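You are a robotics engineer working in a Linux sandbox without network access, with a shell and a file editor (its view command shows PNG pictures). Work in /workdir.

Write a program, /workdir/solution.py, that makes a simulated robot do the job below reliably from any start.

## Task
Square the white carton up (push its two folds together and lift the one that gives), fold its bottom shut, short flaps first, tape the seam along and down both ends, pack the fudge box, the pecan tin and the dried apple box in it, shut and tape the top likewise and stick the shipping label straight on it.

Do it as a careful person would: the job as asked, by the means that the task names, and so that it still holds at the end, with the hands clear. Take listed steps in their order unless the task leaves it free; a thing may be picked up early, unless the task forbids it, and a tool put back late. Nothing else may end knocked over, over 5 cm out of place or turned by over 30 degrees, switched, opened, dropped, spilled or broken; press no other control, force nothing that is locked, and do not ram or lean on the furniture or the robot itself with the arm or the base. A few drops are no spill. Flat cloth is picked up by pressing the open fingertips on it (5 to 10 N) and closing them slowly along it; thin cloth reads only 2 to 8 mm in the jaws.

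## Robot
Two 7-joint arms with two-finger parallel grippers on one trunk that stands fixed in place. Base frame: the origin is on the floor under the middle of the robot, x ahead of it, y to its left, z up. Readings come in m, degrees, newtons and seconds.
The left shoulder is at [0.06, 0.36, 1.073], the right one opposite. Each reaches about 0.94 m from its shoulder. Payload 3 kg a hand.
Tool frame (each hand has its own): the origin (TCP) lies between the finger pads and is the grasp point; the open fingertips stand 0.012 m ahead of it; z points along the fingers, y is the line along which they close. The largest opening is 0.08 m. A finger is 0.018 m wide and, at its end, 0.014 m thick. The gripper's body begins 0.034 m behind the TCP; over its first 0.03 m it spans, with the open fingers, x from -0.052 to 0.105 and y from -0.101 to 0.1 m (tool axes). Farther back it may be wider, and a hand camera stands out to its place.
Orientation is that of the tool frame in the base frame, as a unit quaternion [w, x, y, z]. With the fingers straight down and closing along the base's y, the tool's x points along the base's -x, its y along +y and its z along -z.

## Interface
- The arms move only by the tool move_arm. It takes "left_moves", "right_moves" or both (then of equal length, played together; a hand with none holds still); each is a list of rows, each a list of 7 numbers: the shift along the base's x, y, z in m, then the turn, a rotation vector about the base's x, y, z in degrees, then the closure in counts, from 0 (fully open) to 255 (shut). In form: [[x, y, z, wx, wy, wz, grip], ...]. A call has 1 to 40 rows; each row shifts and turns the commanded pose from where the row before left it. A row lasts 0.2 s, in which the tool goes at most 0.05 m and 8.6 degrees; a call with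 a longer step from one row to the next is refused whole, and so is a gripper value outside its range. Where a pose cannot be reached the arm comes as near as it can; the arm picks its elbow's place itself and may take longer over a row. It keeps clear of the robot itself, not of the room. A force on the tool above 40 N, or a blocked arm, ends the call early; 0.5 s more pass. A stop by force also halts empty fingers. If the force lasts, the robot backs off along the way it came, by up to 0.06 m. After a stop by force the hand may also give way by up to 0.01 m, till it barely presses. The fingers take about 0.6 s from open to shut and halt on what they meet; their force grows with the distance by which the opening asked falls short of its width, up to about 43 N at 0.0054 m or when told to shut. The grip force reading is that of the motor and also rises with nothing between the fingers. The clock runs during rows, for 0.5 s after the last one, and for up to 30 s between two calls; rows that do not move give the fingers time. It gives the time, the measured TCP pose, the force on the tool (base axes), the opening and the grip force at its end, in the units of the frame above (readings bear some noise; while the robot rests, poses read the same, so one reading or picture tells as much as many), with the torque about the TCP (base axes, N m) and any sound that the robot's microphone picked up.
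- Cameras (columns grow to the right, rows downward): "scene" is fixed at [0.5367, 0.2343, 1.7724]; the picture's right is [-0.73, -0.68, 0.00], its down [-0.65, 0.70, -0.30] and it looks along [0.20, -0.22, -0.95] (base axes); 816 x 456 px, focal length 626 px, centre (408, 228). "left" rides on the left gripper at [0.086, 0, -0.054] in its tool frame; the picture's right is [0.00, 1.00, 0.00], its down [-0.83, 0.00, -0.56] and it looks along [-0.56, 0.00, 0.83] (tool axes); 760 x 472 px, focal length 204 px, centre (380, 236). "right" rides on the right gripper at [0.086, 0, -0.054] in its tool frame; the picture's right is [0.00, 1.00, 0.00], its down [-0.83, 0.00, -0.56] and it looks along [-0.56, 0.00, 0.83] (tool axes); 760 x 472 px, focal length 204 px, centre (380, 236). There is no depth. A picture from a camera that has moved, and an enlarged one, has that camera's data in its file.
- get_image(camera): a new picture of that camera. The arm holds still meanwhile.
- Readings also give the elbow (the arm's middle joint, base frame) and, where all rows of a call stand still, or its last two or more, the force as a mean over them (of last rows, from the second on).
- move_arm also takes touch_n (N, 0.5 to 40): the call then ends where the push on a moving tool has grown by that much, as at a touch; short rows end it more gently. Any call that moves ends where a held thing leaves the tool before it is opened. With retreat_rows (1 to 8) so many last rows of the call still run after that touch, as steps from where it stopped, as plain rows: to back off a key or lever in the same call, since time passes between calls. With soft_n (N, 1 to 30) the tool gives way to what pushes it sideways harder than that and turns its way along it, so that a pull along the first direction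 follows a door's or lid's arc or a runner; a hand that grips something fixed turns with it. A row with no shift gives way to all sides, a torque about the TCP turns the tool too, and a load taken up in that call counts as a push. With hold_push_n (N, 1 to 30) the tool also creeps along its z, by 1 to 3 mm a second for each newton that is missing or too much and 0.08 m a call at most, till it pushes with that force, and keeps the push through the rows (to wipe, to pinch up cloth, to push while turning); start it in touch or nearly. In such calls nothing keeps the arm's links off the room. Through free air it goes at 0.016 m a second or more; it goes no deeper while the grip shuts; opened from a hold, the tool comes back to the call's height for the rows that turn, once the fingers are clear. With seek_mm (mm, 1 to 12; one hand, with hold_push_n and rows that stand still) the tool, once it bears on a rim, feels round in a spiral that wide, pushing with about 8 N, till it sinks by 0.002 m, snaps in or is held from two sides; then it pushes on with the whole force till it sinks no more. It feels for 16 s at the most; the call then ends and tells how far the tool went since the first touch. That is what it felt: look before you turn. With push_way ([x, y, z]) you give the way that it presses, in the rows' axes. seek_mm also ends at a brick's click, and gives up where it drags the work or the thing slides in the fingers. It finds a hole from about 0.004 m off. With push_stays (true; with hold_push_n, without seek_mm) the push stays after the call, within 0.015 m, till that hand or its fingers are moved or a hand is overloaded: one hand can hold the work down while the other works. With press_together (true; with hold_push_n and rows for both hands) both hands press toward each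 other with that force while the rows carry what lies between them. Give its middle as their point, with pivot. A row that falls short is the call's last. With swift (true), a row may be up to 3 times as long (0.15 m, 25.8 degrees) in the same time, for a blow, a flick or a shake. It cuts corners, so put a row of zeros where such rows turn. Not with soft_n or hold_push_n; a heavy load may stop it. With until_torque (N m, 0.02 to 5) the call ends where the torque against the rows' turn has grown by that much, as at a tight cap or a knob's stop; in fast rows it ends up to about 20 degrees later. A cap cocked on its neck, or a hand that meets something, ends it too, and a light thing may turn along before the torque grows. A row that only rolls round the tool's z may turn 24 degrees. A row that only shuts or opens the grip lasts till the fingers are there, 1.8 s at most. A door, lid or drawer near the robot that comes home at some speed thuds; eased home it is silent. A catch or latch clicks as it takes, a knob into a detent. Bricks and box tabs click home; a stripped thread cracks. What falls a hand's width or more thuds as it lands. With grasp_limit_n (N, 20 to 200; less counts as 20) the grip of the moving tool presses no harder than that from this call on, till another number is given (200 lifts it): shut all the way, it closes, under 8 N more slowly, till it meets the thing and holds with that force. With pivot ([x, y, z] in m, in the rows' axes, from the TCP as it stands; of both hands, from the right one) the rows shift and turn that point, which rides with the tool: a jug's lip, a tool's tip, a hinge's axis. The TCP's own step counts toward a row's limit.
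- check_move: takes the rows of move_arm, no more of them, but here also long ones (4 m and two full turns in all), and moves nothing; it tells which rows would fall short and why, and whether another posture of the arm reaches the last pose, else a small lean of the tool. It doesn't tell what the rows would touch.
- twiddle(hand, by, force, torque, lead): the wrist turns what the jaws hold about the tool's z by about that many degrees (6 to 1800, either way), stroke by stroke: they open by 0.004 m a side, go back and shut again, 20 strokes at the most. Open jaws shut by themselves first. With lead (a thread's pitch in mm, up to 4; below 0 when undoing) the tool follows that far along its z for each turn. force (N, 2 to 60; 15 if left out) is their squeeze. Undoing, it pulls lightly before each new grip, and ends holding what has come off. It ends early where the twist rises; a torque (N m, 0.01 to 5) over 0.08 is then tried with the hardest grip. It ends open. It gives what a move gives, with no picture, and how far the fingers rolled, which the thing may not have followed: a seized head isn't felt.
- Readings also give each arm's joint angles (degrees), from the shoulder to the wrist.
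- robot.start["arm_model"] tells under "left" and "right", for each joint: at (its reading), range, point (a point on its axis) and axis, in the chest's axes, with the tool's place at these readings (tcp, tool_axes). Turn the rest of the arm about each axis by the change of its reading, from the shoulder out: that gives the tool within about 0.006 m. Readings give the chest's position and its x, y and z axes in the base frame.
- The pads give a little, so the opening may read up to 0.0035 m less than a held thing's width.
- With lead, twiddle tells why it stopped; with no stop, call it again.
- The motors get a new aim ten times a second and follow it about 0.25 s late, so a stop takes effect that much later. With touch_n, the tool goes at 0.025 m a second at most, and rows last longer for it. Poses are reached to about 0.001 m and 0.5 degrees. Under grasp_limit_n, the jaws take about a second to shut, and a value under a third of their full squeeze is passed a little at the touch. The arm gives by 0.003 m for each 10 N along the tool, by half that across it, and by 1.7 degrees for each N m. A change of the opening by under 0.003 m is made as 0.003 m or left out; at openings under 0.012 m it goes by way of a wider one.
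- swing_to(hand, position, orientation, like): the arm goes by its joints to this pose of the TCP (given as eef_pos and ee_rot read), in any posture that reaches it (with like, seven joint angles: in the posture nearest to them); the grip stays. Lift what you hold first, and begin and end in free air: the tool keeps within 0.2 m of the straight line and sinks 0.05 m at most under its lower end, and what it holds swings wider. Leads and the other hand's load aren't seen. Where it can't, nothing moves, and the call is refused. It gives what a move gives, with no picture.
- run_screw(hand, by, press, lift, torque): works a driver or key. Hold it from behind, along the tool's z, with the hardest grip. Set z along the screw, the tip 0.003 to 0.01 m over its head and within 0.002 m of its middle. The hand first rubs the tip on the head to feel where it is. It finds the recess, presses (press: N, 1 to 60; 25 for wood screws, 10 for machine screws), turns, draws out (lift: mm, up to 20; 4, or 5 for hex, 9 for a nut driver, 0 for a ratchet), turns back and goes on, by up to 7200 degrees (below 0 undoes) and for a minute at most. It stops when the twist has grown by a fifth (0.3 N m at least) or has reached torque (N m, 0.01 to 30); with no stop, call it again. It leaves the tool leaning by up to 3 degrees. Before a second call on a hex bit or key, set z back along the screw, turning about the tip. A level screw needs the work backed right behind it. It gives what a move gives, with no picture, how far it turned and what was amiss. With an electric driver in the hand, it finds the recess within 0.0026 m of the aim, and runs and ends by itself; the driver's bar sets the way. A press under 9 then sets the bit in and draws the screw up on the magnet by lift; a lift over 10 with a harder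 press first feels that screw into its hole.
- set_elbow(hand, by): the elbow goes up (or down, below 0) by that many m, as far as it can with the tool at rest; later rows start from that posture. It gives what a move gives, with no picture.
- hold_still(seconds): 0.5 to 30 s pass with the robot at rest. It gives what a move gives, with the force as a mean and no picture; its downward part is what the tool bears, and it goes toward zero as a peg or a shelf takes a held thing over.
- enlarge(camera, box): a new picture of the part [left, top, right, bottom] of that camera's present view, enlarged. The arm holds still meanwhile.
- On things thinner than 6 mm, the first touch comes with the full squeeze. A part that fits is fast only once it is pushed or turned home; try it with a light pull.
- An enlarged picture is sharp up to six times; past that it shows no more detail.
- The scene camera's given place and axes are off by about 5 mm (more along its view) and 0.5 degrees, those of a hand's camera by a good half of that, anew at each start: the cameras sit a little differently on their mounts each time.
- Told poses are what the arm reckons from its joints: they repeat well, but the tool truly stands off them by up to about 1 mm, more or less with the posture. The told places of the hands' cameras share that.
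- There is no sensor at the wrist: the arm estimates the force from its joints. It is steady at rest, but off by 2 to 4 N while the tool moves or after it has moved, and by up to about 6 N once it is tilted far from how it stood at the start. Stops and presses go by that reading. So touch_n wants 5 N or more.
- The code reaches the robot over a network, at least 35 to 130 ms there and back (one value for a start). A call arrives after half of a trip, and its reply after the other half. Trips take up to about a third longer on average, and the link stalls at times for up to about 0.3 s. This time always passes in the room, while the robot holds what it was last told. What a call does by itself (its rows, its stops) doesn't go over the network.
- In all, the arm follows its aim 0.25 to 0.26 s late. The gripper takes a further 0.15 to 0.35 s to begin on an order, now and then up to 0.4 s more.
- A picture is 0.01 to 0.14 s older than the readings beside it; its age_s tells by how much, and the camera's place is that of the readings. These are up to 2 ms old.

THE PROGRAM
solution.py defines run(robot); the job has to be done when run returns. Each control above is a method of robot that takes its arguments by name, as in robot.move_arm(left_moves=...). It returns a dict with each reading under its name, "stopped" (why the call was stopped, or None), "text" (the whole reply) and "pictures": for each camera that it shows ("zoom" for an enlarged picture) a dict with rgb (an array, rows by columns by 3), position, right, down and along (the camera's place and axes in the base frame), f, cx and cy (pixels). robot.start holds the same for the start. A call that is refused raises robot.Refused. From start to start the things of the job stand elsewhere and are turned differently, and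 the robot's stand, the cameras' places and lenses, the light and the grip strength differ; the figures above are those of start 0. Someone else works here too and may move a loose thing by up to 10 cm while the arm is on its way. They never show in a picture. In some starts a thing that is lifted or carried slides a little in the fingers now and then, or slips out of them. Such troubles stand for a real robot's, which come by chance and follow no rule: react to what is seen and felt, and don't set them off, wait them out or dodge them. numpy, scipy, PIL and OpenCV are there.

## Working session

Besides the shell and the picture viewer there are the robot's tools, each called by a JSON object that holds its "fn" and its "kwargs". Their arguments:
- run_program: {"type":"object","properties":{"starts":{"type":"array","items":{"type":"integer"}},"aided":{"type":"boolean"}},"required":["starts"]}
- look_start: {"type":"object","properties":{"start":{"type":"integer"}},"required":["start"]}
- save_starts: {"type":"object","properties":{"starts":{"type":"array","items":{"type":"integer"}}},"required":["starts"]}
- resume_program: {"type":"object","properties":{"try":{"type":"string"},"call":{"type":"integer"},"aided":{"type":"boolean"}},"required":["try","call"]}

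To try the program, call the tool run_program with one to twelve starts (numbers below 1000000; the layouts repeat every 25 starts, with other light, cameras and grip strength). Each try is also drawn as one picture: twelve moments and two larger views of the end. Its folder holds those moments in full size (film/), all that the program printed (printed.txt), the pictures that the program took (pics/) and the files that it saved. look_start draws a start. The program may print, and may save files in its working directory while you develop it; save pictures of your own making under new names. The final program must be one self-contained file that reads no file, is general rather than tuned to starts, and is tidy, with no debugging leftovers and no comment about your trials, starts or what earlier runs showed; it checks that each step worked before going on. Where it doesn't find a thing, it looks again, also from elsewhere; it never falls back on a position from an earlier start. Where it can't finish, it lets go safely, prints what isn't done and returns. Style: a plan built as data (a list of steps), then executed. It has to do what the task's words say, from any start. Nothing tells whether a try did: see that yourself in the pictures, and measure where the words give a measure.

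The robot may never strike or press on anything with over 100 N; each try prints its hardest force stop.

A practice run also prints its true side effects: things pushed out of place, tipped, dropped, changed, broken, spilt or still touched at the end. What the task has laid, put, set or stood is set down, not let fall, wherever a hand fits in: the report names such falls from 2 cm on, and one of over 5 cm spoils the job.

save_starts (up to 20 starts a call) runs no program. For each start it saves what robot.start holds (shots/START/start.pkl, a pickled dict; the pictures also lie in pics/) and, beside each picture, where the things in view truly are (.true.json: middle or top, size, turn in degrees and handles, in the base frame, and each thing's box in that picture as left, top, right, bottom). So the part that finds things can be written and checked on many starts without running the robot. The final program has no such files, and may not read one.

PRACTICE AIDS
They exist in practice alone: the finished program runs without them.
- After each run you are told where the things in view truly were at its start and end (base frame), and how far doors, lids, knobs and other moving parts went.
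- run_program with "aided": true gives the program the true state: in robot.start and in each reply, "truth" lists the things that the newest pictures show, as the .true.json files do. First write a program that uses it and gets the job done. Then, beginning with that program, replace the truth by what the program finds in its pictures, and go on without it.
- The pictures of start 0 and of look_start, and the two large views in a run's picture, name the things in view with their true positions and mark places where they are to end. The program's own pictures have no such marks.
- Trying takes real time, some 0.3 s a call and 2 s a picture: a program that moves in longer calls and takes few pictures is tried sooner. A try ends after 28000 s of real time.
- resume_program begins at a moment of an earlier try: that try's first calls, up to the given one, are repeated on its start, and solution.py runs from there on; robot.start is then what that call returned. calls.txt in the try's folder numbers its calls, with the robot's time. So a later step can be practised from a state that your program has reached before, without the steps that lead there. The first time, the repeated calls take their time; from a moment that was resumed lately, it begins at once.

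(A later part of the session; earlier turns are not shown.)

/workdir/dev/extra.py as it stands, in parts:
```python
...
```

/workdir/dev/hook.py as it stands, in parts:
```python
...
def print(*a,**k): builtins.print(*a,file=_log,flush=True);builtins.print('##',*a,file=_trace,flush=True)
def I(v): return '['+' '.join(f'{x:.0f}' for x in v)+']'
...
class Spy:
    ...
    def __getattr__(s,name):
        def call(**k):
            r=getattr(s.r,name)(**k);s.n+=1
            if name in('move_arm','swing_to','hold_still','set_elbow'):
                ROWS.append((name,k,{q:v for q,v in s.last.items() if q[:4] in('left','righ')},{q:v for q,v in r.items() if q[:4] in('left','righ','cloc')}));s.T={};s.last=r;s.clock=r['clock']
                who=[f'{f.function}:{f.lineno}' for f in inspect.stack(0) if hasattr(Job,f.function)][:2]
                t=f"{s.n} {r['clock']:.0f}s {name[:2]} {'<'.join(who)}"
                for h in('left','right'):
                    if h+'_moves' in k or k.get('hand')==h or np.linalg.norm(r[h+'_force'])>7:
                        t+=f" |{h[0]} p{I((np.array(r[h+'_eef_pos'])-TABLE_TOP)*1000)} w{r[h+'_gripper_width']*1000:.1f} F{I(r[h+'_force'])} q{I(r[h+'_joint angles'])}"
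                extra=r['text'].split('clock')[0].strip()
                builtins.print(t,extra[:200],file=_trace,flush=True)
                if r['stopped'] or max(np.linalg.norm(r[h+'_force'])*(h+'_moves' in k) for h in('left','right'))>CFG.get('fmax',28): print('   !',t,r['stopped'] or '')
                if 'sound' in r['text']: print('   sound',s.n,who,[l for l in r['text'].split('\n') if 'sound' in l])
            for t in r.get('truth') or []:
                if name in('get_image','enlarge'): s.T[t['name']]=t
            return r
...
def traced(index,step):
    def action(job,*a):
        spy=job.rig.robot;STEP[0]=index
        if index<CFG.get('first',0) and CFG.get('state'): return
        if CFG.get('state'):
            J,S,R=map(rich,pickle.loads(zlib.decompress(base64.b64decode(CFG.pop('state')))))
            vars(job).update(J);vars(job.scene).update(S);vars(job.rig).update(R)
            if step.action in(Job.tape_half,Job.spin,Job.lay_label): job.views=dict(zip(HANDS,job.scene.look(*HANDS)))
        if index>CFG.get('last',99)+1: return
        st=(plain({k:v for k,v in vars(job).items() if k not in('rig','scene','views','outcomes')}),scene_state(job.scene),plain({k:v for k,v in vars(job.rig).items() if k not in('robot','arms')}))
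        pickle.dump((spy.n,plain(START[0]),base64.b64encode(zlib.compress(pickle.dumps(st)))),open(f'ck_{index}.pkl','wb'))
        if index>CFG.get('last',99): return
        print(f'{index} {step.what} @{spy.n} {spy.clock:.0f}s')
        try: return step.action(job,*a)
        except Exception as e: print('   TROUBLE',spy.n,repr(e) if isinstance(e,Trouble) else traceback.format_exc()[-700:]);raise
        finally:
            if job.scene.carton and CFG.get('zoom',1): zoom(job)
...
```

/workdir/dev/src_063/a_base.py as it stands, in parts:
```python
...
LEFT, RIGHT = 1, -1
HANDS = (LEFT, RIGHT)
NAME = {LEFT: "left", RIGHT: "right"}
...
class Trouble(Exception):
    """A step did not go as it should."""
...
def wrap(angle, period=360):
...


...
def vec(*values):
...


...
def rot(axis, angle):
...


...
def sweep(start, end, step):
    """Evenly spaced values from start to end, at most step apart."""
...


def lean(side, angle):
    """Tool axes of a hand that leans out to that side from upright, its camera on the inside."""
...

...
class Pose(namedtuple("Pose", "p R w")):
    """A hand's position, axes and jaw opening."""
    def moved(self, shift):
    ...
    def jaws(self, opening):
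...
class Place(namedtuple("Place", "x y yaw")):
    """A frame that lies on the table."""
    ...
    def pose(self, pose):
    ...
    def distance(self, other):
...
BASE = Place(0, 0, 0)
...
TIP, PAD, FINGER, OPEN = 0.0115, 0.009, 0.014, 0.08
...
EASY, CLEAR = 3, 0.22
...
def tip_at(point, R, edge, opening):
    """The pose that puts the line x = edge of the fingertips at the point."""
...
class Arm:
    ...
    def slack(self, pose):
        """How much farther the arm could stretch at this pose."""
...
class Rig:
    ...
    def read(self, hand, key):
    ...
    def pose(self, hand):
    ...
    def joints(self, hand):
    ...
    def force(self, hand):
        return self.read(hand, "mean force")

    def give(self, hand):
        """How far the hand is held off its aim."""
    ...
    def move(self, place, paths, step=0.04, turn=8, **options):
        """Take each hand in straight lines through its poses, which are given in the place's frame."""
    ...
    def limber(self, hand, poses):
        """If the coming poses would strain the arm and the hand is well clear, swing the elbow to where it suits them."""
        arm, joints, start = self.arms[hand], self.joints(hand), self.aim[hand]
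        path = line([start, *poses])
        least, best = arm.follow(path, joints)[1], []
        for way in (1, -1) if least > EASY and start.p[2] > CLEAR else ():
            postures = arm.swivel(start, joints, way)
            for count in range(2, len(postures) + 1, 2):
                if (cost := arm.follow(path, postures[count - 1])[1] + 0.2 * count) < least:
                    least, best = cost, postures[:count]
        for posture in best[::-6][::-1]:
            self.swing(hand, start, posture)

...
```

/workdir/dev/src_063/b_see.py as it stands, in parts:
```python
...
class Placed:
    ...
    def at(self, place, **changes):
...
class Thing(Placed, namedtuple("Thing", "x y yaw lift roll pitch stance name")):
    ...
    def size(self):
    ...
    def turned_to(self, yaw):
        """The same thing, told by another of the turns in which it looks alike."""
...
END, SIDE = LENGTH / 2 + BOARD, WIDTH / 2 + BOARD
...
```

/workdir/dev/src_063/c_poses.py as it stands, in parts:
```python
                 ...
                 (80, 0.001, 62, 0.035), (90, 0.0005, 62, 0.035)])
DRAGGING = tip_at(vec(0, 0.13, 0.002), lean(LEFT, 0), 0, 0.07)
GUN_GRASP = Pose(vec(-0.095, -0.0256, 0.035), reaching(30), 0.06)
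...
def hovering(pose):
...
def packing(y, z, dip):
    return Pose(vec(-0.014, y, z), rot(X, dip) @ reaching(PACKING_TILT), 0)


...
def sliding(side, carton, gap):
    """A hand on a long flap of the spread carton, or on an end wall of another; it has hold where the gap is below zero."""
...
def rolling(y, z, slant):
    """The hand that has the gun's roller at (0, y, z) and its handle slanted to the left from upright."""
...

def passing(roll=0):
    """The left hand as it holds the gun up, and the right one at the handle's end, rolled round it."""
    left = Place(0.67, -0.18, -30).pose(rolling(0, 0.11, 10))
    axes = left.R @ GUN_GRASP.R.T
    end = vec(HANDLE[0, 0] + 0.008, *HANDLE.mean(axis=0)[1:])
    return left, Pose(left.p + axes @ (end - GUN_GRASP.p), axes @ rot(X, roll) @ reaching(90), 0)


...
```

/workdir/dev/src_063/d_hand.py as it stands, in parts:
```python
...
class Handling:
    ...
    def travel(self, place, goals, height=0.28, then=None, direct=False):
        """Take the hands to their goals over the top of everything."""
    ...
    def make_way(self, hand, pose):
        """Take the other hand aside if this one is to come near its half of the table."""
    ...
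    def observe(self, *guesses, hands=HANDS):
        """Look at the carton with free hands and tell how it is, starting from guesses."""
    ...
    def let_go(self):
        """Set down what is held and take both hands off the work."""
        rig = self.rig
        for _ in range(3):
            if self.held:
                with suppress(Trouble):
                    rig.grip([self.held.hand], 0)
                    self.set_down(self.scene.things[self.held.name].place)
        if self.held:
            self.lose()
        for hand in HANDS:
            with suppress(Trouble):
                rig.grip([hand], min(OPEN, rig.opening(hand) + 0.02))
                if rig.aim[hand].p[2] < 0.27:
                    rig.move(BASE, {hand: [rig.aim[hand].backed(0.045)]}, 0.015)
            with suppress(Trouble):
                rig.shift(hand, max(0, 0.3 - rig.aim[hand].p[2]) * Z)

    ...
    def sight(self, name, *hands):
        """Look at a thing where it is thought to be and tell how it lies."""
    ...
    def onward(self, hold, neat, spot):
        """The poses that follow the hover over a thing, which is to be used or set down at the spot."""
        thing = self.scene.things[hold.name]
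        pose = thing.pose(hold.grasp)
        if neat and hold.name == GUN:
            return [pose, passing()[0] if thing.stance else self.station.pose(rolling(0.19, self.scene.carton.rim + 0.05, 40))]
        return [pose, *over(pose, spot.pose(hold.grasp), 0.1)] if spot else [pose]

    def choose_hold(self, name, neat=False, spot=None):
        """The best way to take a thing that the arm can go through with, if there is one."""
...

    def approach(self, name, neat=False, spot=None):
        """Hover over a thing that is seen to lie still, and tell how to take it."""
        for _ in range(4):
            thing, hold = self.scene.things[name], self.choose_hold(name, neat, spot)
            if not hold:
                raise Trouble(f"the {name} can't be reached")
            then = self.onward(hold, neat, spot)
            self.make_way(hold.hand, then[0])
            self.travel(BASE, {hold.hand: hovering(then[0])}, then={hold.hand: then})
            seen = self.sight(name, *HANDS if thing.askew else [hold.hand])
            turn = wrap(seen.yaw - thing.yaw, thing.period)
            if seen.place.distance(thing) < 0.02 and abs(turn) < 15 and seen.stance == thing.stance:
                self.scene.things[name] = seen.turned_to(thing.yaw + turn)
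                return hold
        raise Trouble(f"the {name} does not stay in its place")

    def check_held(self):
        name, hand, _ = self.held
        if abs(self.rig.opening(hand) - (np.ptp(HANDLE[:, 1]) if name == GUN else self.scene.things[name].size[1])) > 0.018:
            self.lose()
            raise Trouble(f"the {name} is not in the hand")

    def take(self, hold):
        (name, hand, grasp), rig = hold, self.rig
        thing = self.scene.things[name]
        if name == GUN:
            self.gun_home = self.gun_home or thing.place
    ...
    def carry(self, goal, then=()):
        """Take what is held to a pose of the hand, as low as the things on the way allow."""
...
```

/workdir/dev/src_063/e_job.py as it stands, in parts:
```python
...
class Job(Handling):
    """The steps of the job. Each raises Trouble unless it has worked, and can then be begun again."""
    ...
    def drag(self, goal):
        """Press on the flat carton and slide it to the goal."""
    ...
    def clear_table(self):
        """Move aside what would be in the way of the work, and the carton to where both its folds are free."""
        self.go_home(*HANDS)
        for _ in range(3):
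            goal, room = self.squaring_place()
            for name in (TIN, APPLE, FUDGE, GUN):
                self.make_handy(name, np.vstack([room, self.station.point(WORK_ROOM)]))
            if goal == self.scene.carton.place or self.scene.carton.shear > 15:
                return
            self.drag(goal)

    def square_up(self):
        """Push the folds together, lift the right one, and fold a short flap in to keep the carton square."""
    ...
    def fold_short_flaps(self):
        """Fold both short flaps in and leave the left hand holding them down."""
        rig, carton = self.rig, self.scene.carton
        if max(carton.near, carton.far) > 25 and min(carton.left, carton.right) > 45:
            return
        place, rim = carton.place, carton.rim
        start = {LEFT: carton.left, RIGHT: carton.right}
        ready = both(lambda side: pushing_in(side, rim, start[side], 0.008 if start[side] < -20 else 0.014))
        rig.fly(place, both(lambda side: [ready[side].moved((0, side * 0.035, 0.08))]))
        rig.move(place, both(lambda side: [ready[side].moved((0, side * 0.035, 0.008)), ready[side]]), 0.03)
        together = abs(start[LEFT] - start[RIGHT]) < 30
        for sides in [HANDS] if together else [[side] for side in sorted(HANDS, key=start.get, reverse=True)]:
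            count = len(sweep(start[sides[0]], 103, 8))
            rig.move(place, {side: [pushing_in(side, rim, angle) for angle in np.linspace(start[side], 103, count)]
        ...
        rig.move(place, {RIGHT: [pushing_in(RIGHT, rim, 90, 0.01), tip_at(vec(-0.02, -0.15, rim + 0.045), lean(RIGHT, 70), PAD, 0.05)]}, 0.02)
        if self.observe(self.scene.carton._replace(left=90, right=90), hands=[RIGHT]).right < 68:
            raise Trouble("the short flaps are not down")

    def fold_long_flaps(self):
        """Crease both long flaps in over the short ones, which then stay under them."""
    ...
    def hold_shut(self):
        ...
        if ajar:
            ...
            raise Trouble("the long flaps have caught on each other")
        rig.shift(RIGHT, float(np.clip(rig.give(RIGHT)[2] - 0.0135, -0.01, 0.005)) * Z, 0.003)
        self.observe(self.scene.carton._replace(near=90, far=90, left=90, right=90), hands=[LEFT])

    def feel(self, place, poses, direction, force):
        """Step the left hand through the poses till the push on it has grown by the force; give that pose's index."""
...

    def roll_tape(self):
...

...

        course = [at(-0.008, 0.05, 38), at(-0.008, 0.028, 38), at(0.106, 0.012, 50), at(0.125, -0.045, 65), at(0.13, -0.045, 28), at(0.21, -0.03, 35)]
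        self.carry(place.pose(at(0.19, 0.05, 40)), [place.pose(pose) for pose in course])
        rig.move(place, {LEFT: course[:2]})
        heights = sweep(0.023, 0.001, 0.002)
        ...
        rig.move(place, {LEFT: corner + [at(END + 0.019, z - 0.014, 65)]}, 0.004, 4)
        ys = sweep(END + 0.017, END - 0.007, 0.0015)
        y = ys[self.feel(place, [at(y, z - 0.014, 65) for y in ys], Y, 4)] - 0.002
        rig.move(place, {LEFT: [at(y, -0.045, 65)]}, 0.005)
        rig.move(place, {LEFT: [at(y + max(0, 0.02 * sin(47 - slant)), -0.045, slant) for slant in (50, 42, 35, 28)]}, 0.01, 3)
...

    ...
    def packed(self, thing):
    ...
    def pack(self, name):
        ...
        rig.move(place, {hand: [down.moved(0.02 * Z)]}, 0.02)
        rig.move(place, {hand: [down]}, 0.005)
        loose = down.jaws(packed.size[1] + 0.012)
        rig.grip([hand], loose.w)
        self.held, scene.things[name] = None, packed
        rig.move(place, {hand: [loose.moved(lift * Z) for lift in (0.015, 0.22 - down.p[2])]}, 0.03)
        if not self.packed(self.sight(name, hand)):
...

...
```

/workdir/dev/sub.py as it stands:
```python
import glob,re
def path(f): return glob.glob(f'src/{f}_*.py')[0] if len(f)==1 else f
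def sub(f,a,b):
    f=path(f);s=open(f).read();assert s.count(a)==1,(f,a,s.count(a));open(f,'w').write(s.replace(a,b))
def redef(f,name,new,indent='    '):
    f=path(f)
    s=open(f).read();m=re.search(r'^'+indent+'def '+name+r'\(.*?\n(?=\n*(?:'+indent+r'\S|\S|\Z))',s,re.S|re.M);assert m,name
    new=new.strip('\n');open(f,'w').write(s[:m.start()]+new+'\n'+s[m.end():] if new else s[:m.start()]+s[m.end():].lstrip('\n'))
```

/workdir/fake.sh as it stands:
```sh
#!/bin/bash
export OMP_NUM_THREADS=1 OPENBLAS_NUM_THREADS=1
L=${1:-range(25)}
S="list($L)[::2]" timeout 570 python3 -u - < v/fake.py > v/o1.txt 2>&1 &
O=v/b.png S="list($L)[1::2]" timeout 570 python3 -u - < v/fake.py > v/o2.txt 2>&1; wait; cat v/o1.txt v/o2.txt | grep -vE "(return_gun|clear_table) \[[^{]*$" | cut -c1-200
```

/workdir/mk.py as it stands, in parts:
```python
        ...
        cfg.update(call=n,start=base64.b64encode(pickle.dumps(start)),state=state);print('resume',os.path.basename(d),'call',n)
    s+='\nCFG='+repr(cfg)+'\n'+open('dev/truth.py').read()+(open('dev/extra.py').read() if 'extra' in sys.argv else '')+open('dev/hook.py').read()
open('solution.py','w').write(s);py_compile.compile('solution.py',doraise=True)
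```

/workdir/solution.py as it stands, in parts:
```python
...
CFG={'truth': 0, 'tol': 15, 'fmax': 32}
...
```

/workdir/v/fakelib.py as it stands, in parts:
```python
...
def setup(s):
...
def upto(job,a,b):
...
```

```bash
cd /workdir && python3 - <<'E'
exec(open('dev/sub.py').read())
sub('a','return self.read(hand, "mean force")','return self.read(hand, "mean force" if f"{NAME[hand]}_mean force" in self.reading else "force")')
sub('a','if least > EASY and start.p[2] > CLEAR','if least > EASY / 2 and start.p[2] > CLEAR')
sub('c','tip_at(vec(0, 0.13, 0.002), lean(LEFT, 0), 0, 0.07)','tip_at(vec(0, -0.025, 0.005), lean(LEFT, 0), 0, 0.07)')
redef('c','holding','''
def holding(rim, z, opening, out=0, tilt=55):
    """The right hand over the end of the seam, with a finger on each long flap."""
    return tip_at(vec(0, -0.085 - out, rim + z), lean(RIGHT, tilt), -PAD, opening)
''','')
sub('c','''def passing(roll=0):''','''def poising(rim):
    """The hand with the gun beside the carton, turned to where the elbow can swing freely."""
    return Place(0.02, 0.19, -25).pose(rolling(0, rim + 0.05, 40))


def passing(roll=0):''')
sub('d','self.station.pose(rolling(0.19, self.scene.carton.rim + 0.05, 40))','self.station.pose(poising(self.scene.carton.rim))')
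redef('d','approach','''
    def approach(self, name, neat=False, spot=None):
        """Come down close over a thing that is seen to lie still, and tell how to take it."""
        rig, things = self.rig, self.scene.things
        for _ in range(4):
            thing, hold = things[name], self.choose_hold(name, neat, spot)
            if not hold:
                raise Trouble(f"the {name} can't be reached")
            then = self.onward(hold, neat, spot)
            self.make_way(hold.hand, then[0])
            self.travel(BASE, {hold.hand: hovering(then[0])}, then={hold.hand: then})
            if self.lies_still(thing, hold.hand):
                thing = things[name]
                rig.move(thing, {hold.hand: [hold.grasp.moved(0.035 * Z)] * 3}, 0.02)
                if self.lies_still(thing, hold.hand):
                    things[name] = thing
                    return hold
        raise Trouble(f"the {name} does not stay in its place")

    def lies_still(self, thing, hand):
        seen = self.sight(thing.name, *HANDS if thing.askew else [hand])
        turn = wrap(seen.yaw - thing.yaw, thing.period)
        if seen.stance == thing.stance:
            self.scene.things[thing.name] = seen.turned_to(thing.yaw + turn)
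        return seen.stance == thing.stance and seen.place.distance(thing) < 0.012 and abs(turn) < 12
''')
sub('e','''        if self.observe(self.scene.carton._replace(left=90, right=90), hands=[RIGHT]).right < 68:
            raise Trouble("the short flaps are not down")
''','''        if self.observe(self.scene.carton._replace(left=90, right=90), hands=[RIGHT]).right < 68:
            raise Trouble("the short flaps are not down")
        self.scene.carton = self.scene.carton._replace(far=carton.far)
''')
sub('e','''        for _ in range(3):
            goal, room''','''        for _ in range(4):
            goal, room''')
sub('e','''            self.drag(goal)
''','''            self.drag(goal)
        raise Trouble("the carton does not slide to where there is room")
''')
sub('e','rig.give(RIGHT)[2] - 0.0135','rig.give(RIGHT)[2] - 0.0105')
sub('e','''        course = [at(-0.008, 0.05, 38), at''','''        course = [at(0.1, 0.05, 40), at(-0.008, 0.05, 38), at''')
sub('e','self.carry(place.pose(at(0.19, 0.05, 40)),','self.carry(place.pose(poising(rim)),')
sub('e','{LEFT: course[:2]}','{LEFT: course[:3]}')
sub('e','''        ys = sweep(END + 0.017, END - 0.007, 0.0015)
        y = ys[self.feel(place, [at(y, z - 0.014, 65) for y in ys], Y, 4)] - 0.002
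''','''        self.brace()
        ys = sweep(END + 0.017, END - 0.009, 0.002)
        y = ys[self.feel(place, [at(y, z - 0.014, 65) for y in ys], Y, 5)] - 0.002
''')
sub('e','''    def feel(self, place''','''    def brace(self):
        """Stand the right hand up on the lid, so that its pads keep the carton from sliding."""
        rig, place = self.rig, self.scene.carton.place
        depth = rig.aim[RIGHT].p[2] - holding(0, 0, 0).p[2]
        poses = [place.pose(holding(depth, 0, 0.03, tilt=tilt)) for tilt in sweep(50, 8, 6)]
        rig.move(BASE, {RIGHT: poses[:1] + [pose for pose in poses[1:] if rig.arms[RIGHT].slack(pose) > 0.006]})

    def feel(self, place''')
sub('e','depth = rig.aim[RIGHT].p[2]','level = rig.aim[RIGHT].p[2]');sub('e','holding(depth, 0','holding(level, 0')
sub('e','''        rig.move(place, {hand: [down]}, 0.005)
        loose = down.jaws(packed.size[1] + 0.012)
''','''        with suppress(Trouble):
            rig.move(place, {hand: [down]}, 0.005)
        loose = down.jaws(packed.size[1] + 0.012)
''')
sub('e','for lift in (0.015, 0.22 - down.p[2])','for lift in (0.02, 0.22 - down.p[2])')
sub('c','Pose(vec(-0.014, y, z)','Pose(vec(-0.012, y, z)')
sub('dev/hook.py',"            r=getattr(s.r,name)(**k);s.n+=1","""            try: r=getattr(s.r,name)(**k)
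            except s.Refused as e: print('   refused',s.n,name,k.get('hand'),I(k.get('like',[])),str(e)[:160]);raise
            s.n+=1""")
E
./fake.sh | grep -v "^[0-9]* station" | awk '/^   t /{printf "%s|",$0;next}{print "\n"$0}' | sed 's/   t //g; s/swings //g'
```

```text
826 13 1l 2l 3l 6l 6r 7r 7l 8l 18l 20l 20r 21r|
   1 clear_table EXC Trouble("the dried apple box can't be reached")
16 3 swings|856 13 1l 1r 2l 3l 6l 7r 7l 8l 9r 10l 11r 14r 18l 20l 20r|909 14 1l 2l 2r 6l 6r 7r 8r 11r 14r 18l 18r 20l 20r|874 14 1l 1r 2l 3l 6l 7r 9r 11r 15r 18l 20l 20r 21r|
   8 tape_half  {'missl': [0.003, '[-16 1 24 124 162 9 -132] 0.344', 'roll_tape:20<tape_half:8']}
823 14 1l 2l 6l 6r 7r 8l 9r 10l 13r 18l 20l 20r|798 12 1l 2l 3l 6l 6r 7r 8l 10l 18l 20l 20r|846 13 1l 2l 3l 6l 6r 7r 8r 10l 11r 12l 15r 19r 20r 21r|882 13 1l 2l 2r 6l 6r 7r 8r 11r 15r 18l 18r 20r|865 15 1l 2l 2r 3l 6l 7r 18l 18r 20l|
   6 tape_half  {'jumpr': [42.006, '[79 80 -79 56 88 80 117]', 'brace:5<roll_tape:16<tape_half:8'], 'missr': [0.022, '[79 84 -85 55 90 85 117] 0.013', 'brace:5<roll_tape:16<tape_half:8']}

   8 tape_half  {'jumpr': [42.005, '[79 80 -79 56 88 80 117]', 'brace:5<roll_tape:16<tape_half:8'], 'missr': [0.022, '[79 84 -85 55 90 85 117] 0.013', 'brace:5<roll_tape:16<tape_half:8']}

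   18 tape_half  {'missr': [0.018, '[78 87 -80 54 90 79 117] 0.013', 'brace:5<roll_tape:16<tape_half:8']}

   20 tape_half  {'missr': [0.018, '[78 87 -80 54 90 79 117] 0.013', 'brace:5<roll_tape:16<tape_half:8']}
897 18 1l 2r 6l 6r 7l 8l 8r 11r 18r 20r|869 12 1l 1r 2l 2r 6l 6r 7r 8l 8r 11r 14r 18l 18r 20l 20r|
   18 tape_half  {'jumpl': [35.431, '[-87 27 92 125 117 8 -107]', 'roll_tape:10<tape_half:8']}
846 13 1l 1r 2l 2r 6l 6r 7r 8r 11r 15r 18l 20l 20r|763 14 1l 1r 2l 3l 6l 7r 8l 10l 13r 17r 18l 20l 20r|873 15 1l 1r 2l 3l 6l 6r 7r 7l 8l 8r 11r 15r 18l 20l 20r|886 13 1l 1r 2l 2r 3l 6l 6r 7r 8l 10l 13r 14r 15r 18l 20l 20r 21r|906 16 1l 2l 3l 6l 6r 7r 8l 10l 12l 18l 20l 20r|826 13 1l 1r 2r 3l 6l 7r 9r 11r 14r 18l 20l 20r|849 14 1l 2r 6l 7r 8l 10l 18l 20l 20r|888 13 1l 2l 2r 6l 6r 8l 8r 11r 18l 18r 19r 20l 20r 21l|915 14 1l 2l 3l 6l 6r 7r 8l 8r 11r 14r 18l 18r 19l 20l 20r 21r|845 13 1l 2l 3l 6r 7r 8l 8r 11r 12l 14r 18l 18r 19r 20r|909 16 1l 2l 3l 6l 7r 8l 9r 10l 11r 18l 20l 20r|912 14 1l 1r 2l 2r 3l 6l 6r 7r 8r 11r 17r 18l 20l 20r|899 15 1l 1r 2l 2r 5r 6l 7r 8l 10l 18l 20l 20r 21r|
```

```bash
cd /workdir && python3 - <<'E'
exec(open('dev/sub.py').read())
redef('c','holding','''
def holding(rim, z, opening, out=0, raised=0):
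    """The right hand over the end of the seam, with a finger on each long flap."""
    return tip_at(vec(0, -0.085 - out, rim + z), rot(Z, 0.8 * raised) @ lean(RIGHT, 55 - raised), -PAD, opening)
''','')
sub('e','holding(level, 0, 0.03, tilt=tilt)) for tilt in sweep(50, 8, 6)]','holding(level, 0, 0.03, raised=angle)) for angle in range(6, 49, 6)]')
E
cat > v/t2.py <<'E'
exec(open('v/fakelib.py').read())
_b=Job.brace
def b(s):
    q=s.rig.joints(-1);_b(s);print(I(q),I(s.rig.joints(-1)),round(s.rig.arms[-1].slack(s.rig.aim[-1]),3),s.rig.aim[-1].R[2,2].round(2),'L',I(s.rig.joints(1)),{k:v[:2] for k,v in s.rig.robot.notes.items()})
Job.brace=b
for s in (20,13,10,24,1):
    job,f,sc=setup(s);print(s);upto(job,1,21)
E
python3 - < v/t2.py
```

```text
20
[14 54 43 87 42 13 87] [40 62 11 45 3 69 105] 0.008 -0.97 L [-54 17 16 119 92 65 -67] {'swl': [43.0, '[-35 49 3 60 49 113 55]']}
[23 49 30 85 61 19 77] [45 62 1 45 12 70 103] 0.008 -0.97 L [-47 16 8 119 93 67 -66] {'swl': [44.0, '[-33 49 -1 59 51 114 54]']}
[20 60 36 81 58 15 72] [45 68 0 45 13 64 101] 0.008 -0.97 L [-105 67 77 123 39 21 -54] {}
[35 54 15 79 80 25 65] [51 69 -13 45 27 66 97] 0.008 -0.97 L [-81 33 47 118 82 51 -74] {}
13
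[1 49 37 91 47 32 74] [29 52 11 63 -2 66 88] 0.034 -0.99 L [-5 10 -17 128 115 56 -72] {'swl': [64.0, '[-8 40 -20 77 68 103 54]']}
[5 47 32 90 53 34 72] [31 52 7 63 2 66 86] 0.034 -0.99 L [-26 9 5 128 114 53 -73] {'swl': [43.0, '[-17 39 -6 78 61 98 56]']}
[-6 63 48 89 29 23 78] [25 58 17 64 -9 60 90] 0.036 -0.99 L [-34 18 13 127 117 55 -83] {'swl': [43.0, '[-19 39 -4 78 60 98 56]']}
[7 55 31 87 55 32 65] [34 57 2 64 6 60 84] 0.036 -0.99 L [-39 19 18 127 116 54 -83] {'swl': [42.0, '[-21 39 -1 78 58 97 57]']}
10
[13 40 11 92 64 52 62] [35 44 -6 77 13 62 71] 0.066 -0.99 L [-110 -10 97 138 133 53 -75] {'swl': [112.0, '[-2 28 -17 96 70 90 53]']}
[5 42 22 93 57 47 64] [28 43 3 77 5 61 74] 0.066 -0.99 L [-60 3 49 137 131 45 -83] {'swl': [22.0, '[-49 5 39 117 85 44 -68]']}
[-9 56 41 92 38 36 68] [20 50 15 78 -6 55 79] 0.068 -0.99 L [61 34 -73 141 145 72 -69] {'swl': [64.0, '[5 30 -26 96 73 93 53]']}
[4 50 23 90 57 44 59] [30 49 0 77 8 55 72] 0.068 -0.99 L [54 26 -66 140 142 67 -75] {'swl': [63.0, '[-11 27 -5 96 65 86 55]']}
24
[-6 44 40 100 51 31 69] [23 43 14 80 -3 59 87] 0.073 -0.99 L [-70 8 53 133 117 47 -79] {'swl': [100.0, '[-61 10 48 113 76 49 -66]']}
[-8 45 44 100 47 29 71] [22 43 16 80 -5 59 88] 0.073 -0.99 L [-44 5 27 134 118 50 -77] {}
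[-2 51 37 97 54 29 61] [29 48 6 80 3 52 83] 0.075 -0.99 L [-137 -28 117 136 132 74 -73] {'jumpl': [35.431, '[-87 27 92 125 117 8 -107]']}
[12 46 19 95 70 38 55] [38 48 -6 80 14 53 77] 0.075 -0.99 L [48 34 -68 137 135 78 -69] {'swl': [91.0, '[-23 13 7 115 87 53 -77]']}
1
[-7 45 39 97 48 34 70] [21 44 14 77 -3 60 85] 0.067 -0.99 L [15 8 -30 132 123 53 -74] {}
[-11 47 44 98 43 32 73] [19 45 18 77 -7 60 87] 0.067 -0.99 L [15 8 -30 132 123 53 -74] {}
[-11 58 46 96 37 27 70] [20 51 15 78 -6 54 86] 0.068 -0.99 L [47 33 -64 134 137 74 -70] {'swl': [40.0, '[45 33 -70 113 108 76 -73]']}
[5 49 24 93 63 38 58] [33 49 -1 78 10 54 78] 0.068 -0.99 L [47 33 -64 134 137 74 -70] {'swl': [40.0, '[45 33 -70 113 108 76 -73]']}
```

```bash
cd /workdir && python3 - <<'E'
exec(open('dev/sub.py').read())
sub('dev/hook.py',"        print(f'{index} {step.what} @","        if spy.clock>CFG.get('cap',1350): raise SystemError('cap')\n        print(f'{index} {step.what} @")
E
python3 mk.py truth=0 tol=15 fmax=32
```

```text
(no output)
```

{"fn": "run_program", "kwargs": {"starts": [6,20,3,5,7,8,9,12,13,14,16,17], "aided": true}}

```text
start 6: the program ran to its end; ended at 1365 s after 698 calls; force stops 0; side effects: none; picture: runs/064_start6/film.png
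truly, at the start (base frame, m): fudge box middle [0.694, -0.095, 0.758], turned -122.0 degrees; white carton inside top [0.597, 0.328, 0.818], turned -61.0 degrees; pecan tin middle [0.701, 0.02, 0.771], turned -169.0 degrees; dried apple box middle [0.828, -0.119, 0.76], turned 141.0 degrees; shipping label middle [0.856, 0.036, 0.815], turned -61.0 degrees; white carton left bottom flap middle [0.545, 0.338, 0.748], turned to 0.0 degrees (shut 90.0, open 0.0); white carton left wall middle [0.619, 0.38, 0.748], turned to 2.0 degrees (shut 90.0, open 0.0); white carton front bottom flap middle [0.559, 0.306, 0.742], turned to 0.0 degrees (shut 90.0, open 0.0); white carton left top flap middle [0.693, 0.422, 0.748], turned to 0.0 degrees (shut 90.0, open 0.0); white carton front top flap middle [0.713, 0.393, 0.742], turned to 0.0 degrees (shut 90.0, open 0.0); white carton back bottom flap middle [0.632, 0.175, 0.751], turned to 0.0 degrees (shut 90.0, open 0.0); white carton back wall middle [0.71, 0.219, 0.751], turned to 178.0 degrees (shut 90.0, open 0.0); white carton right bottom flap middle [0.653, 0.147, 0.744], turned to -0.0 degrees (shut 90.0, open 0.0); white carton back top flap middle [0.787, 0.262, 0.751], turned to 0.0 degrees (shut 90.0, open 0.0); blue tape gun middle [0.709, 0.618, 0.769], turned 8.0 degrees
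truly, at the end (base frame, m): white carton middle [0.576, 0.165, 0.792], turned 100.0 degrees; shipping label middle [0.856, 0.036, 0.815], turned -61.0 degrees; white carton left top flap middle [0.662, 0.108, 0.839], turned to 90.0 degrees (shut 90.0, open 0.0); white carton right top flap middle [0.64, 0.254, 0.839], turned to 90.0 degrees (shut 90.0, open 0.0); white carton left wall middle [0.67, 0.071, 0.792], turned to 87.4 degrees (shut 90.0, open 0.0); white carton right wall middle [0.632, 0.291, 0.792], turned to 87.4 degrees (shut 90.0, open 0.0); white carton front top flap middle [0.614, 0.171, 0.843], turned to 90.3 degrees (shut 90.0, open 0.0); white carton back top flap middle [0.689, 0.191, 0.843], turned to 90.3 degrees (shut 90.0, open 0.0); white carton left bottom flap middle [0.662, 0.108, 0.745], turned to 89.7 degrees (shut 90.0, open 0.0); white carton back wall middle [0.726, 0.197, 0.792], turned to 92.6 degrees (shut 90.0, open 0.0); label feeder middle [0.879, 0.049, 0.777], turned -61.0 degrees; blue tape gun middle [0.693, 0.742, 0.769], turned -31.0 degrees; leaflet middle [1.049, 0.373, 0.873], turned -79.0 degrees
truly, parts that move: white carton left bottom flap turns from 90 (shut) to 0 (open) degrees: 0 at the start, 0 to 109.1 on the way, 89.7 at the end; white carton left wall turns from 90 (shut) to 0 (open) degrees: 2 at the start, 2 to 93.8 on the way, 87.4 at the end; white carton front bottom flap turns from 90 (shut) to 0 (open) degrees: 0 at the start, -4 to 90.3 on the way, 90 at the end; white carton left top flap turns from 90 (shut) to 0 (open) degrees: 0 at the start, -122.5 to 101.2 on the way, 90 at the end; white carton front top flap turns from 90 (shut) to 0 (open) degrees: 0 at the start, -35.8 to 90.3 on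 the way, 90.3 at the end; white carton back bottom flap turns from 90 (shut) to 0 (open) degrees: 0 at the start, -1.5 to 90.3 on the way, 90 at the end; white carton back wall turns from 90 (shut) to 0 (open) degrees: 178 at the start, 86.2 to 178 on the way, 92.6 at the end; white carton right bottom flap turns from 90 (shut) to 0 (open) degrees: -0 at the start, -0 to 105.4 on the way, 89.7 at the end
EXC

start 20: the program ran to its end; ended at 1051 s after 506 calls; force stops 0; side effects: none; picture: runs/064_start20/film.png
truly, at the start (base frame, m): white carton middle [0.659, 0.304, 0.742], turned 111.0 degrees; fudge box middle [0.625, 0.081, 0.758], turned 106.0 degrees; white carton inside top [0.701, 0.32, 0.818], turned 111.0 degrees; pecan tin middle [0.804, -0.048, 0.771], turned 113.0 degrees; dried apple box middle [0.689, -0.113, 0.76], turned 78.0 degrees; shipping label middle [0.749, 0.098, 0.815], turned -101.0 degrees; white carton back top flap middle [0.522, 0.411, 0.751], turned to 0.0 degrees (shut 90.0, open 0.0); white carton back wall middle [0.605, 0.444, 0.751], turned to 178.0 degrees (shut 90.0, open 0.0); white carton front top flap middle [0.577, 0.272, 0.742], turned to 0.0 degrees (shut 90.0, open 0.0); white carton back bottom flap middle [0.688, 0.476, 0.751], turned to 0.0 degrees (shut 90.0, open 0.0); white carton left top flap middle [0.593, 0.24, 0.748], turned to 0.0 degrees (shut 90.0, open 0.0); white carton left wall middle [0.672, 0.271, 0.748], turned to 2.0 degrees (shut 90.0, open 0.0); label feeder middle [0.774, 0.093, 0.777], turned -101.0 degrees; white carton front bottom flap middle [0.742, 0.336, 0.742], turned to 0.0 degrees (shut 90.0, open 0.0); white carton left bottom flap middle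 [0.751, 0.302, 0.748], turned to 0.0 degrees (shut 90.0, open 0.0)
truly, at the end (base frame, m): white carton middle [0.699, 0.295, 0.792], turned -95.0 degrees; shipping label middle [0.595, 0.29, 0.845], turned -6.0 degrees; white carton right top flap middle [0.614, 0.226, 0.839], turned to 89.9 degrees (shut 90.0, open 0.0); white carton left top flap middle [0.631, 0.372, 0.839], turned to 89.9 degrees (shut 90.0, open 0.0); white carton left wall middle [0.633, 0.41, 0.792], turned to 87.4 degrees (shut 90.0, open 0.0); white carton right wall middle [0.612, 0.187, 0.792], turned to 87.4 degrees (shut 90.0, open 0.0); white carton back top flap middle [0.584, 0.299, 0.843], turned to 90.3 degrees (shut 90.0, open 0.0); blue tape gun middle [0.752, 0.707, 0.769], turned -18.0 degrees; white carton front top flap middle [0.661, 0.298, 0.843], turned to 90.2 degrees (shut 90.0, open 0.0); white carton back wall middle [0.546, 0.303, 0.792], turned to 92.6 degrees (shut 90.0, open 0.0); label feeder middle [0.774, 0.093, 0.777], turned -101.0 degrees; white carton front bottom flap middle [0.661, 0.298, 0.742], turned to 90.0 degrees (shut 90.0, open 0.0)
truly, parts that move: white carton back top flap turns from 90 (shut) to 0 (open) degrees: 0 at the start, -17.6 to 90.3 on the way, 90.3 at the end; white carton back wall turns from 90 (shut) to 0 (open) degrees: 178 at the start, 84.7 to 178 on the way, 92.6 at the end; white carton front top flap turns from 90 (shut) to 0 (open) degrees: 0 at the start, -36.4 to 90.3 on the way, 90.2 at the end; white carton back bottom flap turns from 90 (shut) to 0 (open) degrees: 0 at the start, -2 to 90.3 on the way, 90 at the end; white carton left top flap turns from 90 (shut) to 0 (open) degrees: 0 at the start, -127.2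 to 100.8 on the way, 89.9 at the end; white carton left wall turns from 90 (shut) to 0 (open) degrees: 2 at the start, 2 to 95.3 on the way, 87.4 at the end; white carton front bottom flap turns from 90 (shut) to 0 (open) degrees: 0 at the start, -3.3 to 90.3 on the way, 90 at the end; white carton left bottom flap turns from 90 (shut) to 0 (open) degrees: 0 at the start, 0 to 109.2 on the way, 89.7 at the end

start 3: the program ran to its end; ended at 555 s after 317 calls; force stops 1, the hardest at 40 N; side effects: none; picture: runs/064_start3/film.png
truly, at the start (base frame, m): fudge box middle [0.703, -0.184, 0.758], turned -90.0 degrees; white carton inside top [0.608, 0.314, 0.818], turned -81.0 degrees; pecan tin middle [0.62, -0.035, 0.771], turned -77.0 degrees; dried apple box middle [0.596, -0.154, 0.76], turned 66.0 degrees; shipping label middle [0.79, -0.132, 0.815], turned -90.0 degrees; white carton left bottom flap middle [0.563, 0.342, 0.748], turned to 0.0 degrees (shut 90.0, open 0.0); white carton front bottom flap middle [0.565, 0.307, 0.742], turned to 0.0 degrees (shut 90.0, open 0.0); white carton left wall middle [0.647, 0.355, 0.748], turned to 2.0 degrees (shut 90.0, open 0.0); white carton back bottom flap middle [0.587, 0.159, 0.751], turned to 0.0 degrees (shut 90.0, open 0.0); white carton back wall middle [0.675, 0.172, 0.751], turned to 178.0 degrees (shut 90.0, open 0.0); white carton left top flap middle [0.731, 0.368, 0.748], turned to 0.0 degrees (shut 90.0, open 0.0); white carton front top flap middle [0.74, 0.333, 0.742], turned to 0.0 degrees (shut 90.0, open 0.0); white carton right bottom flap middle [0.596, 0.125, 0.744], turned to -0.0 degrees (shut 90.0, open 0.0); white carton back top flap middle [0.763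, 0.185, 0.751], turned to 0.0 degrees (shut 90.0, open 0.0); label feeder middle [0.816, -0.132, 0.777], turned -90.0 degrees; leaflet middle [0.983, 0.249, 0.873], turned -78.0 degrees
truly, at the end (base frame, m): white carton middle [0.57, 0.117, 0.866], turned -87.0 degrees; fudge box middle [0.838, -0.29, 0.758], turned -60.0 degrees; white carton inside top [0.646, 0.121, 0.911], turned -87.0 degrees; pecan tin middle [0.6, -0.271, 0.771], turned -77.0 degrees; dried apple box middle [0.719, -0.334, 0.76], turned 66.0 degrees; shipping label middle [0.79, -0.132, 0.815], turned -90.0 degrees; white carton left bottom flap middle [0.641, 0.191, 0.913], turned to 90.0 degrees (shut 90.0, open 0.0); white carton front bottom flap middle [0.608, 0.119, 0.917], turned to 90.3 degrees (shut 90.0, open 0.0); white carton left wall middle [0.641, 0.229, 0.866], turned to 87.4 degrees (shut 90.0, open 0.0); white carton back bottom flap middle [0.685, 0.116, 0.917], turned to 90.3 degrees (shut 90.0, open 0.0); blue tape gun middle [0.548, 0.274, 0.769], turned 11.0 degrees; white carton right bottom flap middle [0.651, 0.044, 0.913], turned to 90.0 degrees (shut 90.0, open 0.0); white carton left top flap middle [0.641, 0.229, 0.782], turned to 0.8 degrees (shut 90.0, open 0.0); white carton front top flap middle [0.57, 0.117, 0.778], turned to 0.7 degrees (shut 90.0, open 0.0); white carton back wall middle [0.723, 0.118, 0.866], turned to 92.6 degrees (shut 90.0, open 0.0); white carton right wall middle [0.652, 0.006, 0.866], turned to 87.4 degrees (shut 90.0, open 0.0)
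truly, parts that move: white carton left bottom flap turns from 90 (shut) to 0 (open) degrees: 0 at the start, 0 to 109.7 on the way, 90 at the end; white carton front bottom flap turns from 90 (shut) to 0 (open) degrees: 0 at the start, -3.5 to 90.3 on the way, 90.3 at the end; white carton left wall turns from 90 (shut) to 0 (open) degrees: 2 at the start, 2 to 93.3 on the way, 87.4 at the end; white carton back bottom flap turns from 90 (shut) to 0 (open) degrees: 0 at the start, -1.3 to 90.3 on the way, 90.3 at the end; white carton back wall turns from 90 (shut) to 0 (open) degrees: 178 at the start, 86.7 to 178 on the way, 92.6 at the end; white carton left top flap turns from 90 (shut) to 0 (open) degrees: 0 at the start, -0.1 to 0.8 on the way, 0.8 at the end; white carton front top flap turns from 90 (shut) to 0 (open) degrees: 0 at the start, -0.9 to 1.8 on the way, 0.7 at the end; white carton right bottom flap turns from 90 (shut) to 0 (open) degrees: -0 at the start, -0 to 107.8 on the way, 90 at the end

start 5: the program ran to its end; ended at 1033 s after 578 calls; force stops 0; side effects: none; picture: runs/064_start5/film.png
truly, at the start (base frame, m): fudge box middle [0.596, -0.203, 0.758], turned 36.0 degrees; white carton inside top [0.717, 0.199, 0.818], turned -96.0 degrees; pecan tin middle [0.799, -0.164, 0.771], turned -176.0 degrees; dried apple box middle [0.595, -0.376, 0.76], turned -44.0 degrees; shipping label middle [0.806, -0.283, 0.815], turned -96.0 degrees; label feeder middle [0.832, -0.285, 0.777], turned -96.0 degrees; white carton right bottom flap middle [0.658, 0.019, 0.744], turned to -0.0 degrees (shut 90.0, open 0.0); white carton left bottom flap middle [0.68, 0.238, 0.748], turned to 0.0 degrees (shut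 90.0, open 0.0); white carton front bottom flap middle [0.673, 0.204, 0.742], turned to 0.0 degrees (shut 90.0, open 0.0); white carton right wall middle [0.742, 0.01, 0.744], turned to 2.0 degrees (shut 90.0, open 0.0); white carton back bottom flap middle [0.657, 0.055, 0.751], turned to 0.0 degrees (shut 90.0, open 0.0); white carton back wall middle [0.746, 0.045, 0.751], turned to 178.0 degrees (shut 90.0, open 0.0); white carton right top flap middle [0.826, 0.002, 0.744], turned to -0.0 degrees (shut 90.0, open 0.0); white carton left wall middle [0.765, 0.229, 0.748], turned to 2.0 degrees (shut 90.0, open 0.0); white carton back top flap middle [0.834, 0.036, 0.751], turned to 0.0 degrees (shut 90.0, open 0.0)
truly, at the end (base frame, m): white carton middle [0.732, 0.201, 0.792], turned -1.0 degrees; shipping label middle [0.806, -0.283, 0.815], turned -96.0 degrees; white carton right top flap middle [0.807, 0.121, 0.839], turned to 89.9 degrees (shut 90.0, open 0.0); white carton front top flap middle [0.731, 0.163, 0.843], turned to 90.3 degrees (shut 90.0, open 0.0); white carton right wall middle [0.845, 0.122, 0.792], turned to 87.4 degrees (shut 90.0, open 0.0); white carton back top flap middle [0.736, 0.086, 0.843], turned to 90.3 degrees (shut 90.0, open 0.0); white carton left top flap middle [0.66, 0.127, 0.839], turned to 89.9 degrees (shut 90.0, open 0.0); white carton left wall middle [0.622, 0.126, 0.792], turned to 87.4 degrees (shut 90.0, open 0.0); white carton back wall middle [0.735, 0.047, 0.792], turned to 92.6 degrees (shut 90.0, open 0.0); leaflet middle [1.066, -0.009, 0.873], turned -96.0 degrees; blue tape gun middle [0.787, 0.533, 0.769], turned -36.0 degrees
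truly, parts that move: white carton right bottom flap turns from 90 (shut) to 0 (open) degrees: -0 at the start, -0 to 108.1 on the way, 89.7 at the end; white carton left bottom flap turns from 90 (shut) to 0 (open) degrees: 0 at the start, 0 to 108.1 on the way, 89.7 at the end; white carton front bottom flap turns from 90 (shut) to 0 (open) degrees: 0 at the start, -4 to 90.3 on the way, 90 at the end; white carton right wall turns from 90 (shut) to 0 (open) degrees: 2 at the start, 2 to 87.6 on the way, 87.4 at the end; white carton back bottom flap turns from 90 (shut) to 0 (open) degrees: 0 at the start, -1.1 to 90.3 on the way, 90 at the end; white carton back wall turns from 90 (shut) to 0 (open) degrees: 178 at the start, 86.9 to 178 on the way, 92.6 at the end; white carton right top flap turns from 90 (shut) to 0 (open) degrees: -0 at the start, -128.1 to 106.7 on the way, 89.9 at the end; white carton left wall turns from 90 (shut) to 0 (open) degrees: 2 at the start, 2 to 93.1 on the way, 87.4 at the end

start 7: the program ran to its end; ended at 1132 s after 566 calls; force stops 0; side effects: none; picture: runs/064_start7/film.png
truly, at the start (base frame, m): fudge box middle [0.704, -0.075, 0.758], turned -59.0 degrees; white carton inside top [0.648, 0.241, 0.818], turned -85.0 degrees; pecan tin middle [0.902, 0.202, 0.771], turned -104.0 degrees; dried apple box middle [0.696, -0.199, 0.76], turned -162.0 degrees; shipping label middle [0.849, -0.073, 0.815], turned -120.0 degrees; white carton left bottom flap middle [0.605, 0.272, 0.748], turned to 0.0 degrees (shut 90.0, open 0.0); white carton front bottom flap middle [0.604, 0.237, 0.742], turned to 0.0 degrees (shut 90.0, open 0.0); white carton left wall middle [0.689, 0.28, 0.748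], turned to 2.0 degrees (shut 90.0, open 0.0); white carton left top flap middle [0.774, 0.288, 0.748], turned to 0.0 degrees (shut 90.0, open 0.0); white carton front top flap middle [0.781, 0.253, 0.742], turned to 0.0 degrees (shut 90.0, open 0.0); white carton back bottom flap middle [0.618, 0.087, 0.751], turned to 0.0 degrees (shut 90.0, open 0.0); white carton back wall middle [0.707, 0.096, 0.751], turned to 178.0 degrees (shut 90.0, open 0.0); white carton right bottom flap middle [0.625, 0.053, 0.744], turned to -0.0 degrees (shut 90.0, open 0.0); blue tape gun middle [0.743, 0.563, 0.769], turned -24.0 degrees; white carton back top flap middle [0.795, 0.104, 0.751], turned to 0.0 degrees (shut 90.0, open 0.0); label feeder middle [0.872, -0.086, 0.777], turned -120.0 degrees
truly, at the end (base frame, m): white carton middle [0.713, 0.206, 0.792], turned -88.0 degrees; shipping label middle [0.607, 0.183, 0.845], turned 2.0 degrees; white carton right top flap middle [0.637, 0.126, 0.839], turned to 90.0 degrees (shut 90.0, open 0.0); white carton left top flap middle [0.636, 0.274, 0.839], turned to 90.0 degrees (shut 90.0, open 0.0); white carton left wall middle [0.633, 0.312, 0.792], turned to 87.4 degrees (shut 90.0, open 0.0); white carton right wall middle [0.639, 0.088, 0.792], turned to 87.4 degrees (shut 90.0, open 0.0); blue tape gun middle [0.751, 0.554, 0.769], turned -24.0 degrees; white carton back top flap middle [0.598, 0.196, 0.843], turned to 90.3 degrees (shut 90.0, open 0.0); white carton front top flap middle [0.675, 0.205, 0.843], turned to 90.3 degrees (shut 90.0, open 0.0); white carton back wall middle [0.559, 0.195, 0.792], turned to 92.6 degrees (shut 90.0, open 0.0); label feeder middle [0.872, -0.086, 0.777], turned -120.0 degrees
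truly, parts that move: white carton left bottom flap turns from 90 (shut) to 0 (open) degrees: 0 at the start, 0 to 109 on the way, 89.7 at the end; white carton front bottom flap turns from 90 (shut) to 0 (open) degrees: 0 at the start, -3.2 to 90.3 on the way, 90 at the end; white carton left wall turns from 90 (shut) to 0 (open) degrees: 2 at the start, 2 to 95 on the way, 87.4 at the end; white carton left top flap turns from 90 (shut) to 0 (open) degrees: 0 at the start, -125.4 to 101 on the way, 90 at the end; white carton front top flap turns from 90 (shut) to 0 (open) degrees: 0 at the start, -36.1 to 90.3 on the way, 90.3 at the end; white carton back bottom flap turns from 90 (shut) to 0 (open) degrees: 0 at the start, -1 to 90.3 on the way, 90 at the end; white carton back wall turns from 90 (shut) to 0 (open) degrees: 178 at the start, 85 to 178 on the way, 92.6 at the end; white carton right bottom flap turns from 90 (shut) to 0 (open) degrees: -0 at the start, -0 to 105.1 on the way, 89.7 at the end

start 8: the program ran to its end; ended at 1080 s after 582 calls; force stops 0; side effects: none; picture: runs/064_start8/film.png
truly, at the start (base frame, m): fudge box middle [0.795, -0.384, 0.758], turned -105.0 degrees; white carton inside top [0.64, 0.161, 0.818], turned -84.0 degrees; pecan tin middle [0.655, -0.159, 0.771], turned -134.0 degrees; dried apple box middle [0.663, -0.307, 0.76], turned -121.0 degrees; shipping label middle [0.794, -0.209, 0.815], turned -72.0 degrees; white carton left bottom flap middle [0.596, 0.191, 0.748], turned to 0.0 degrees (shut 90.0, open 0.0); white carton front bottom flap middle [0.596, 0.156, 0.742], turned to 0.0 degrees (shut 90.0, open 0.0); white carton left wall middle [0.681, 0.2, 0.748],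 turned to 2.0 degrees (shut 90.0, open 0.0); white carton back bottom flap middle [0.612, 0.007, 0.751], turned to 0.0 degrees (shut 90.0, open 0.0); white carton back wall middle [0.7, 0.016, 0.751], turned to 178.0 degrees (shut 90.0, open 0.0); white carton left top flap middle [0.765, 0.209, 0.748], turned to 0.0 degrees (shut 90.0, open 0.0); white carton right bottom flap middle [0.62, -0.028, 0.744], turned to -0.0 degrees (shut 90.0, open 0.0); white carton front top flap middle [0.773, 0.175, 0.742], turned to 0.0 degrees (shut 90.0, open 0.0); white carton right wall middle [0.704, -0.019, 0.744], turned to 2.0 degrees (shut 90.0, open 0.0); label feeder middle [0.819, -0.201, 0.777], turned -72.0 degrees; white carton back top flap middle [0.789, 0.026, 0.751], turned to 0.0 degrees (shut 90.0, open 0.0)
truly, at the end (base frame, m): white carton middle [0.581, 0.121, 0.792], turned 89.0 degrees; shipping label middle [0.794, -0.209, 0.815], turned -72.0 degrees; white carton left top flap middle [0.655, 0.05, 0.839], turned to 90.0 degrees (shut 90.0, open 0.0); blue tape gun middle [0.782, 0.472, 0.769], turned -97.0 degrees; white carton left wall middle [0.657, 0.012, 0.792], turned to 87.4 degrees (shut 90.0, open 0.0); white carton front top flap middle [0.619, 0.121, 0.843], turned to 90.3 degrees (shut 90.0, open 0.0); white carton back top flap middle [0.697, 0.126, 0.843], turned to 90.3 degrees (shut 90.0, open 0.0); label feeder middle [0.819, -0.201, 0.777], turned -72.0 degrees; white carton back wall middle [0.735, 0.126, 0.792], turned to 92.6 degrees (shut 90.0, open 0.0); white carton right top flap middle [0.66, 0.197, 0.839], turned to 90.0 degrees (shut 90.0, open 0.0); white carton right wall middle [0.659, 0.236, 0.792], turned to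 87.4 degrees (shut 90.0, open 0.0)
truly, parts that move: white carton left bottom flap turns from 90 (shut) to 0 (open) degrees: 0 at the start, 0 to 108.3 on the way, 89.7 at the end; white carton front bottom flap turns from 90 (shut) to 0 (open) degrees: 0 at the start, -3.6 to 90.3 on the way, 90 at the end; white carton left wall turns from 90 (shut) to 0 (open) degrees: 2 at the start, 2 to 93.8 on the way, 87.4 at the end; white carton back bottom flap turns from 90 (shut) to 0 (open) degrees: 0 at the start, -2.2 to 90.3 on the way, 90 at the end; white carton back wall turns from 90 (shut) to 0 (open) degrees: 178 at the start, 86.2 to 178 on the way, 92.6 at the end; white carton left top flap turns from 90 (shut) to 0 (open) degrees: 0 at the start, -126.5 to 100.1 on the way, 90 at the end; white carton right bottom flap turns from 90 (shut) to 0 (open) degrees: -0 at the start, -0 to 107.1 on the way, 89.7 at the end; white carton front top flap turns from 90 (shut) to 0 (open) degrees: 0 at the start, -36.3 to 90.3 on the way, 90.3 at the end

start 9: the program ran to its end; ended at 1126 s after 603 calls; force stops 1, the hardest at 40 N; side effects: none; picture: runs/064_start9/film.png
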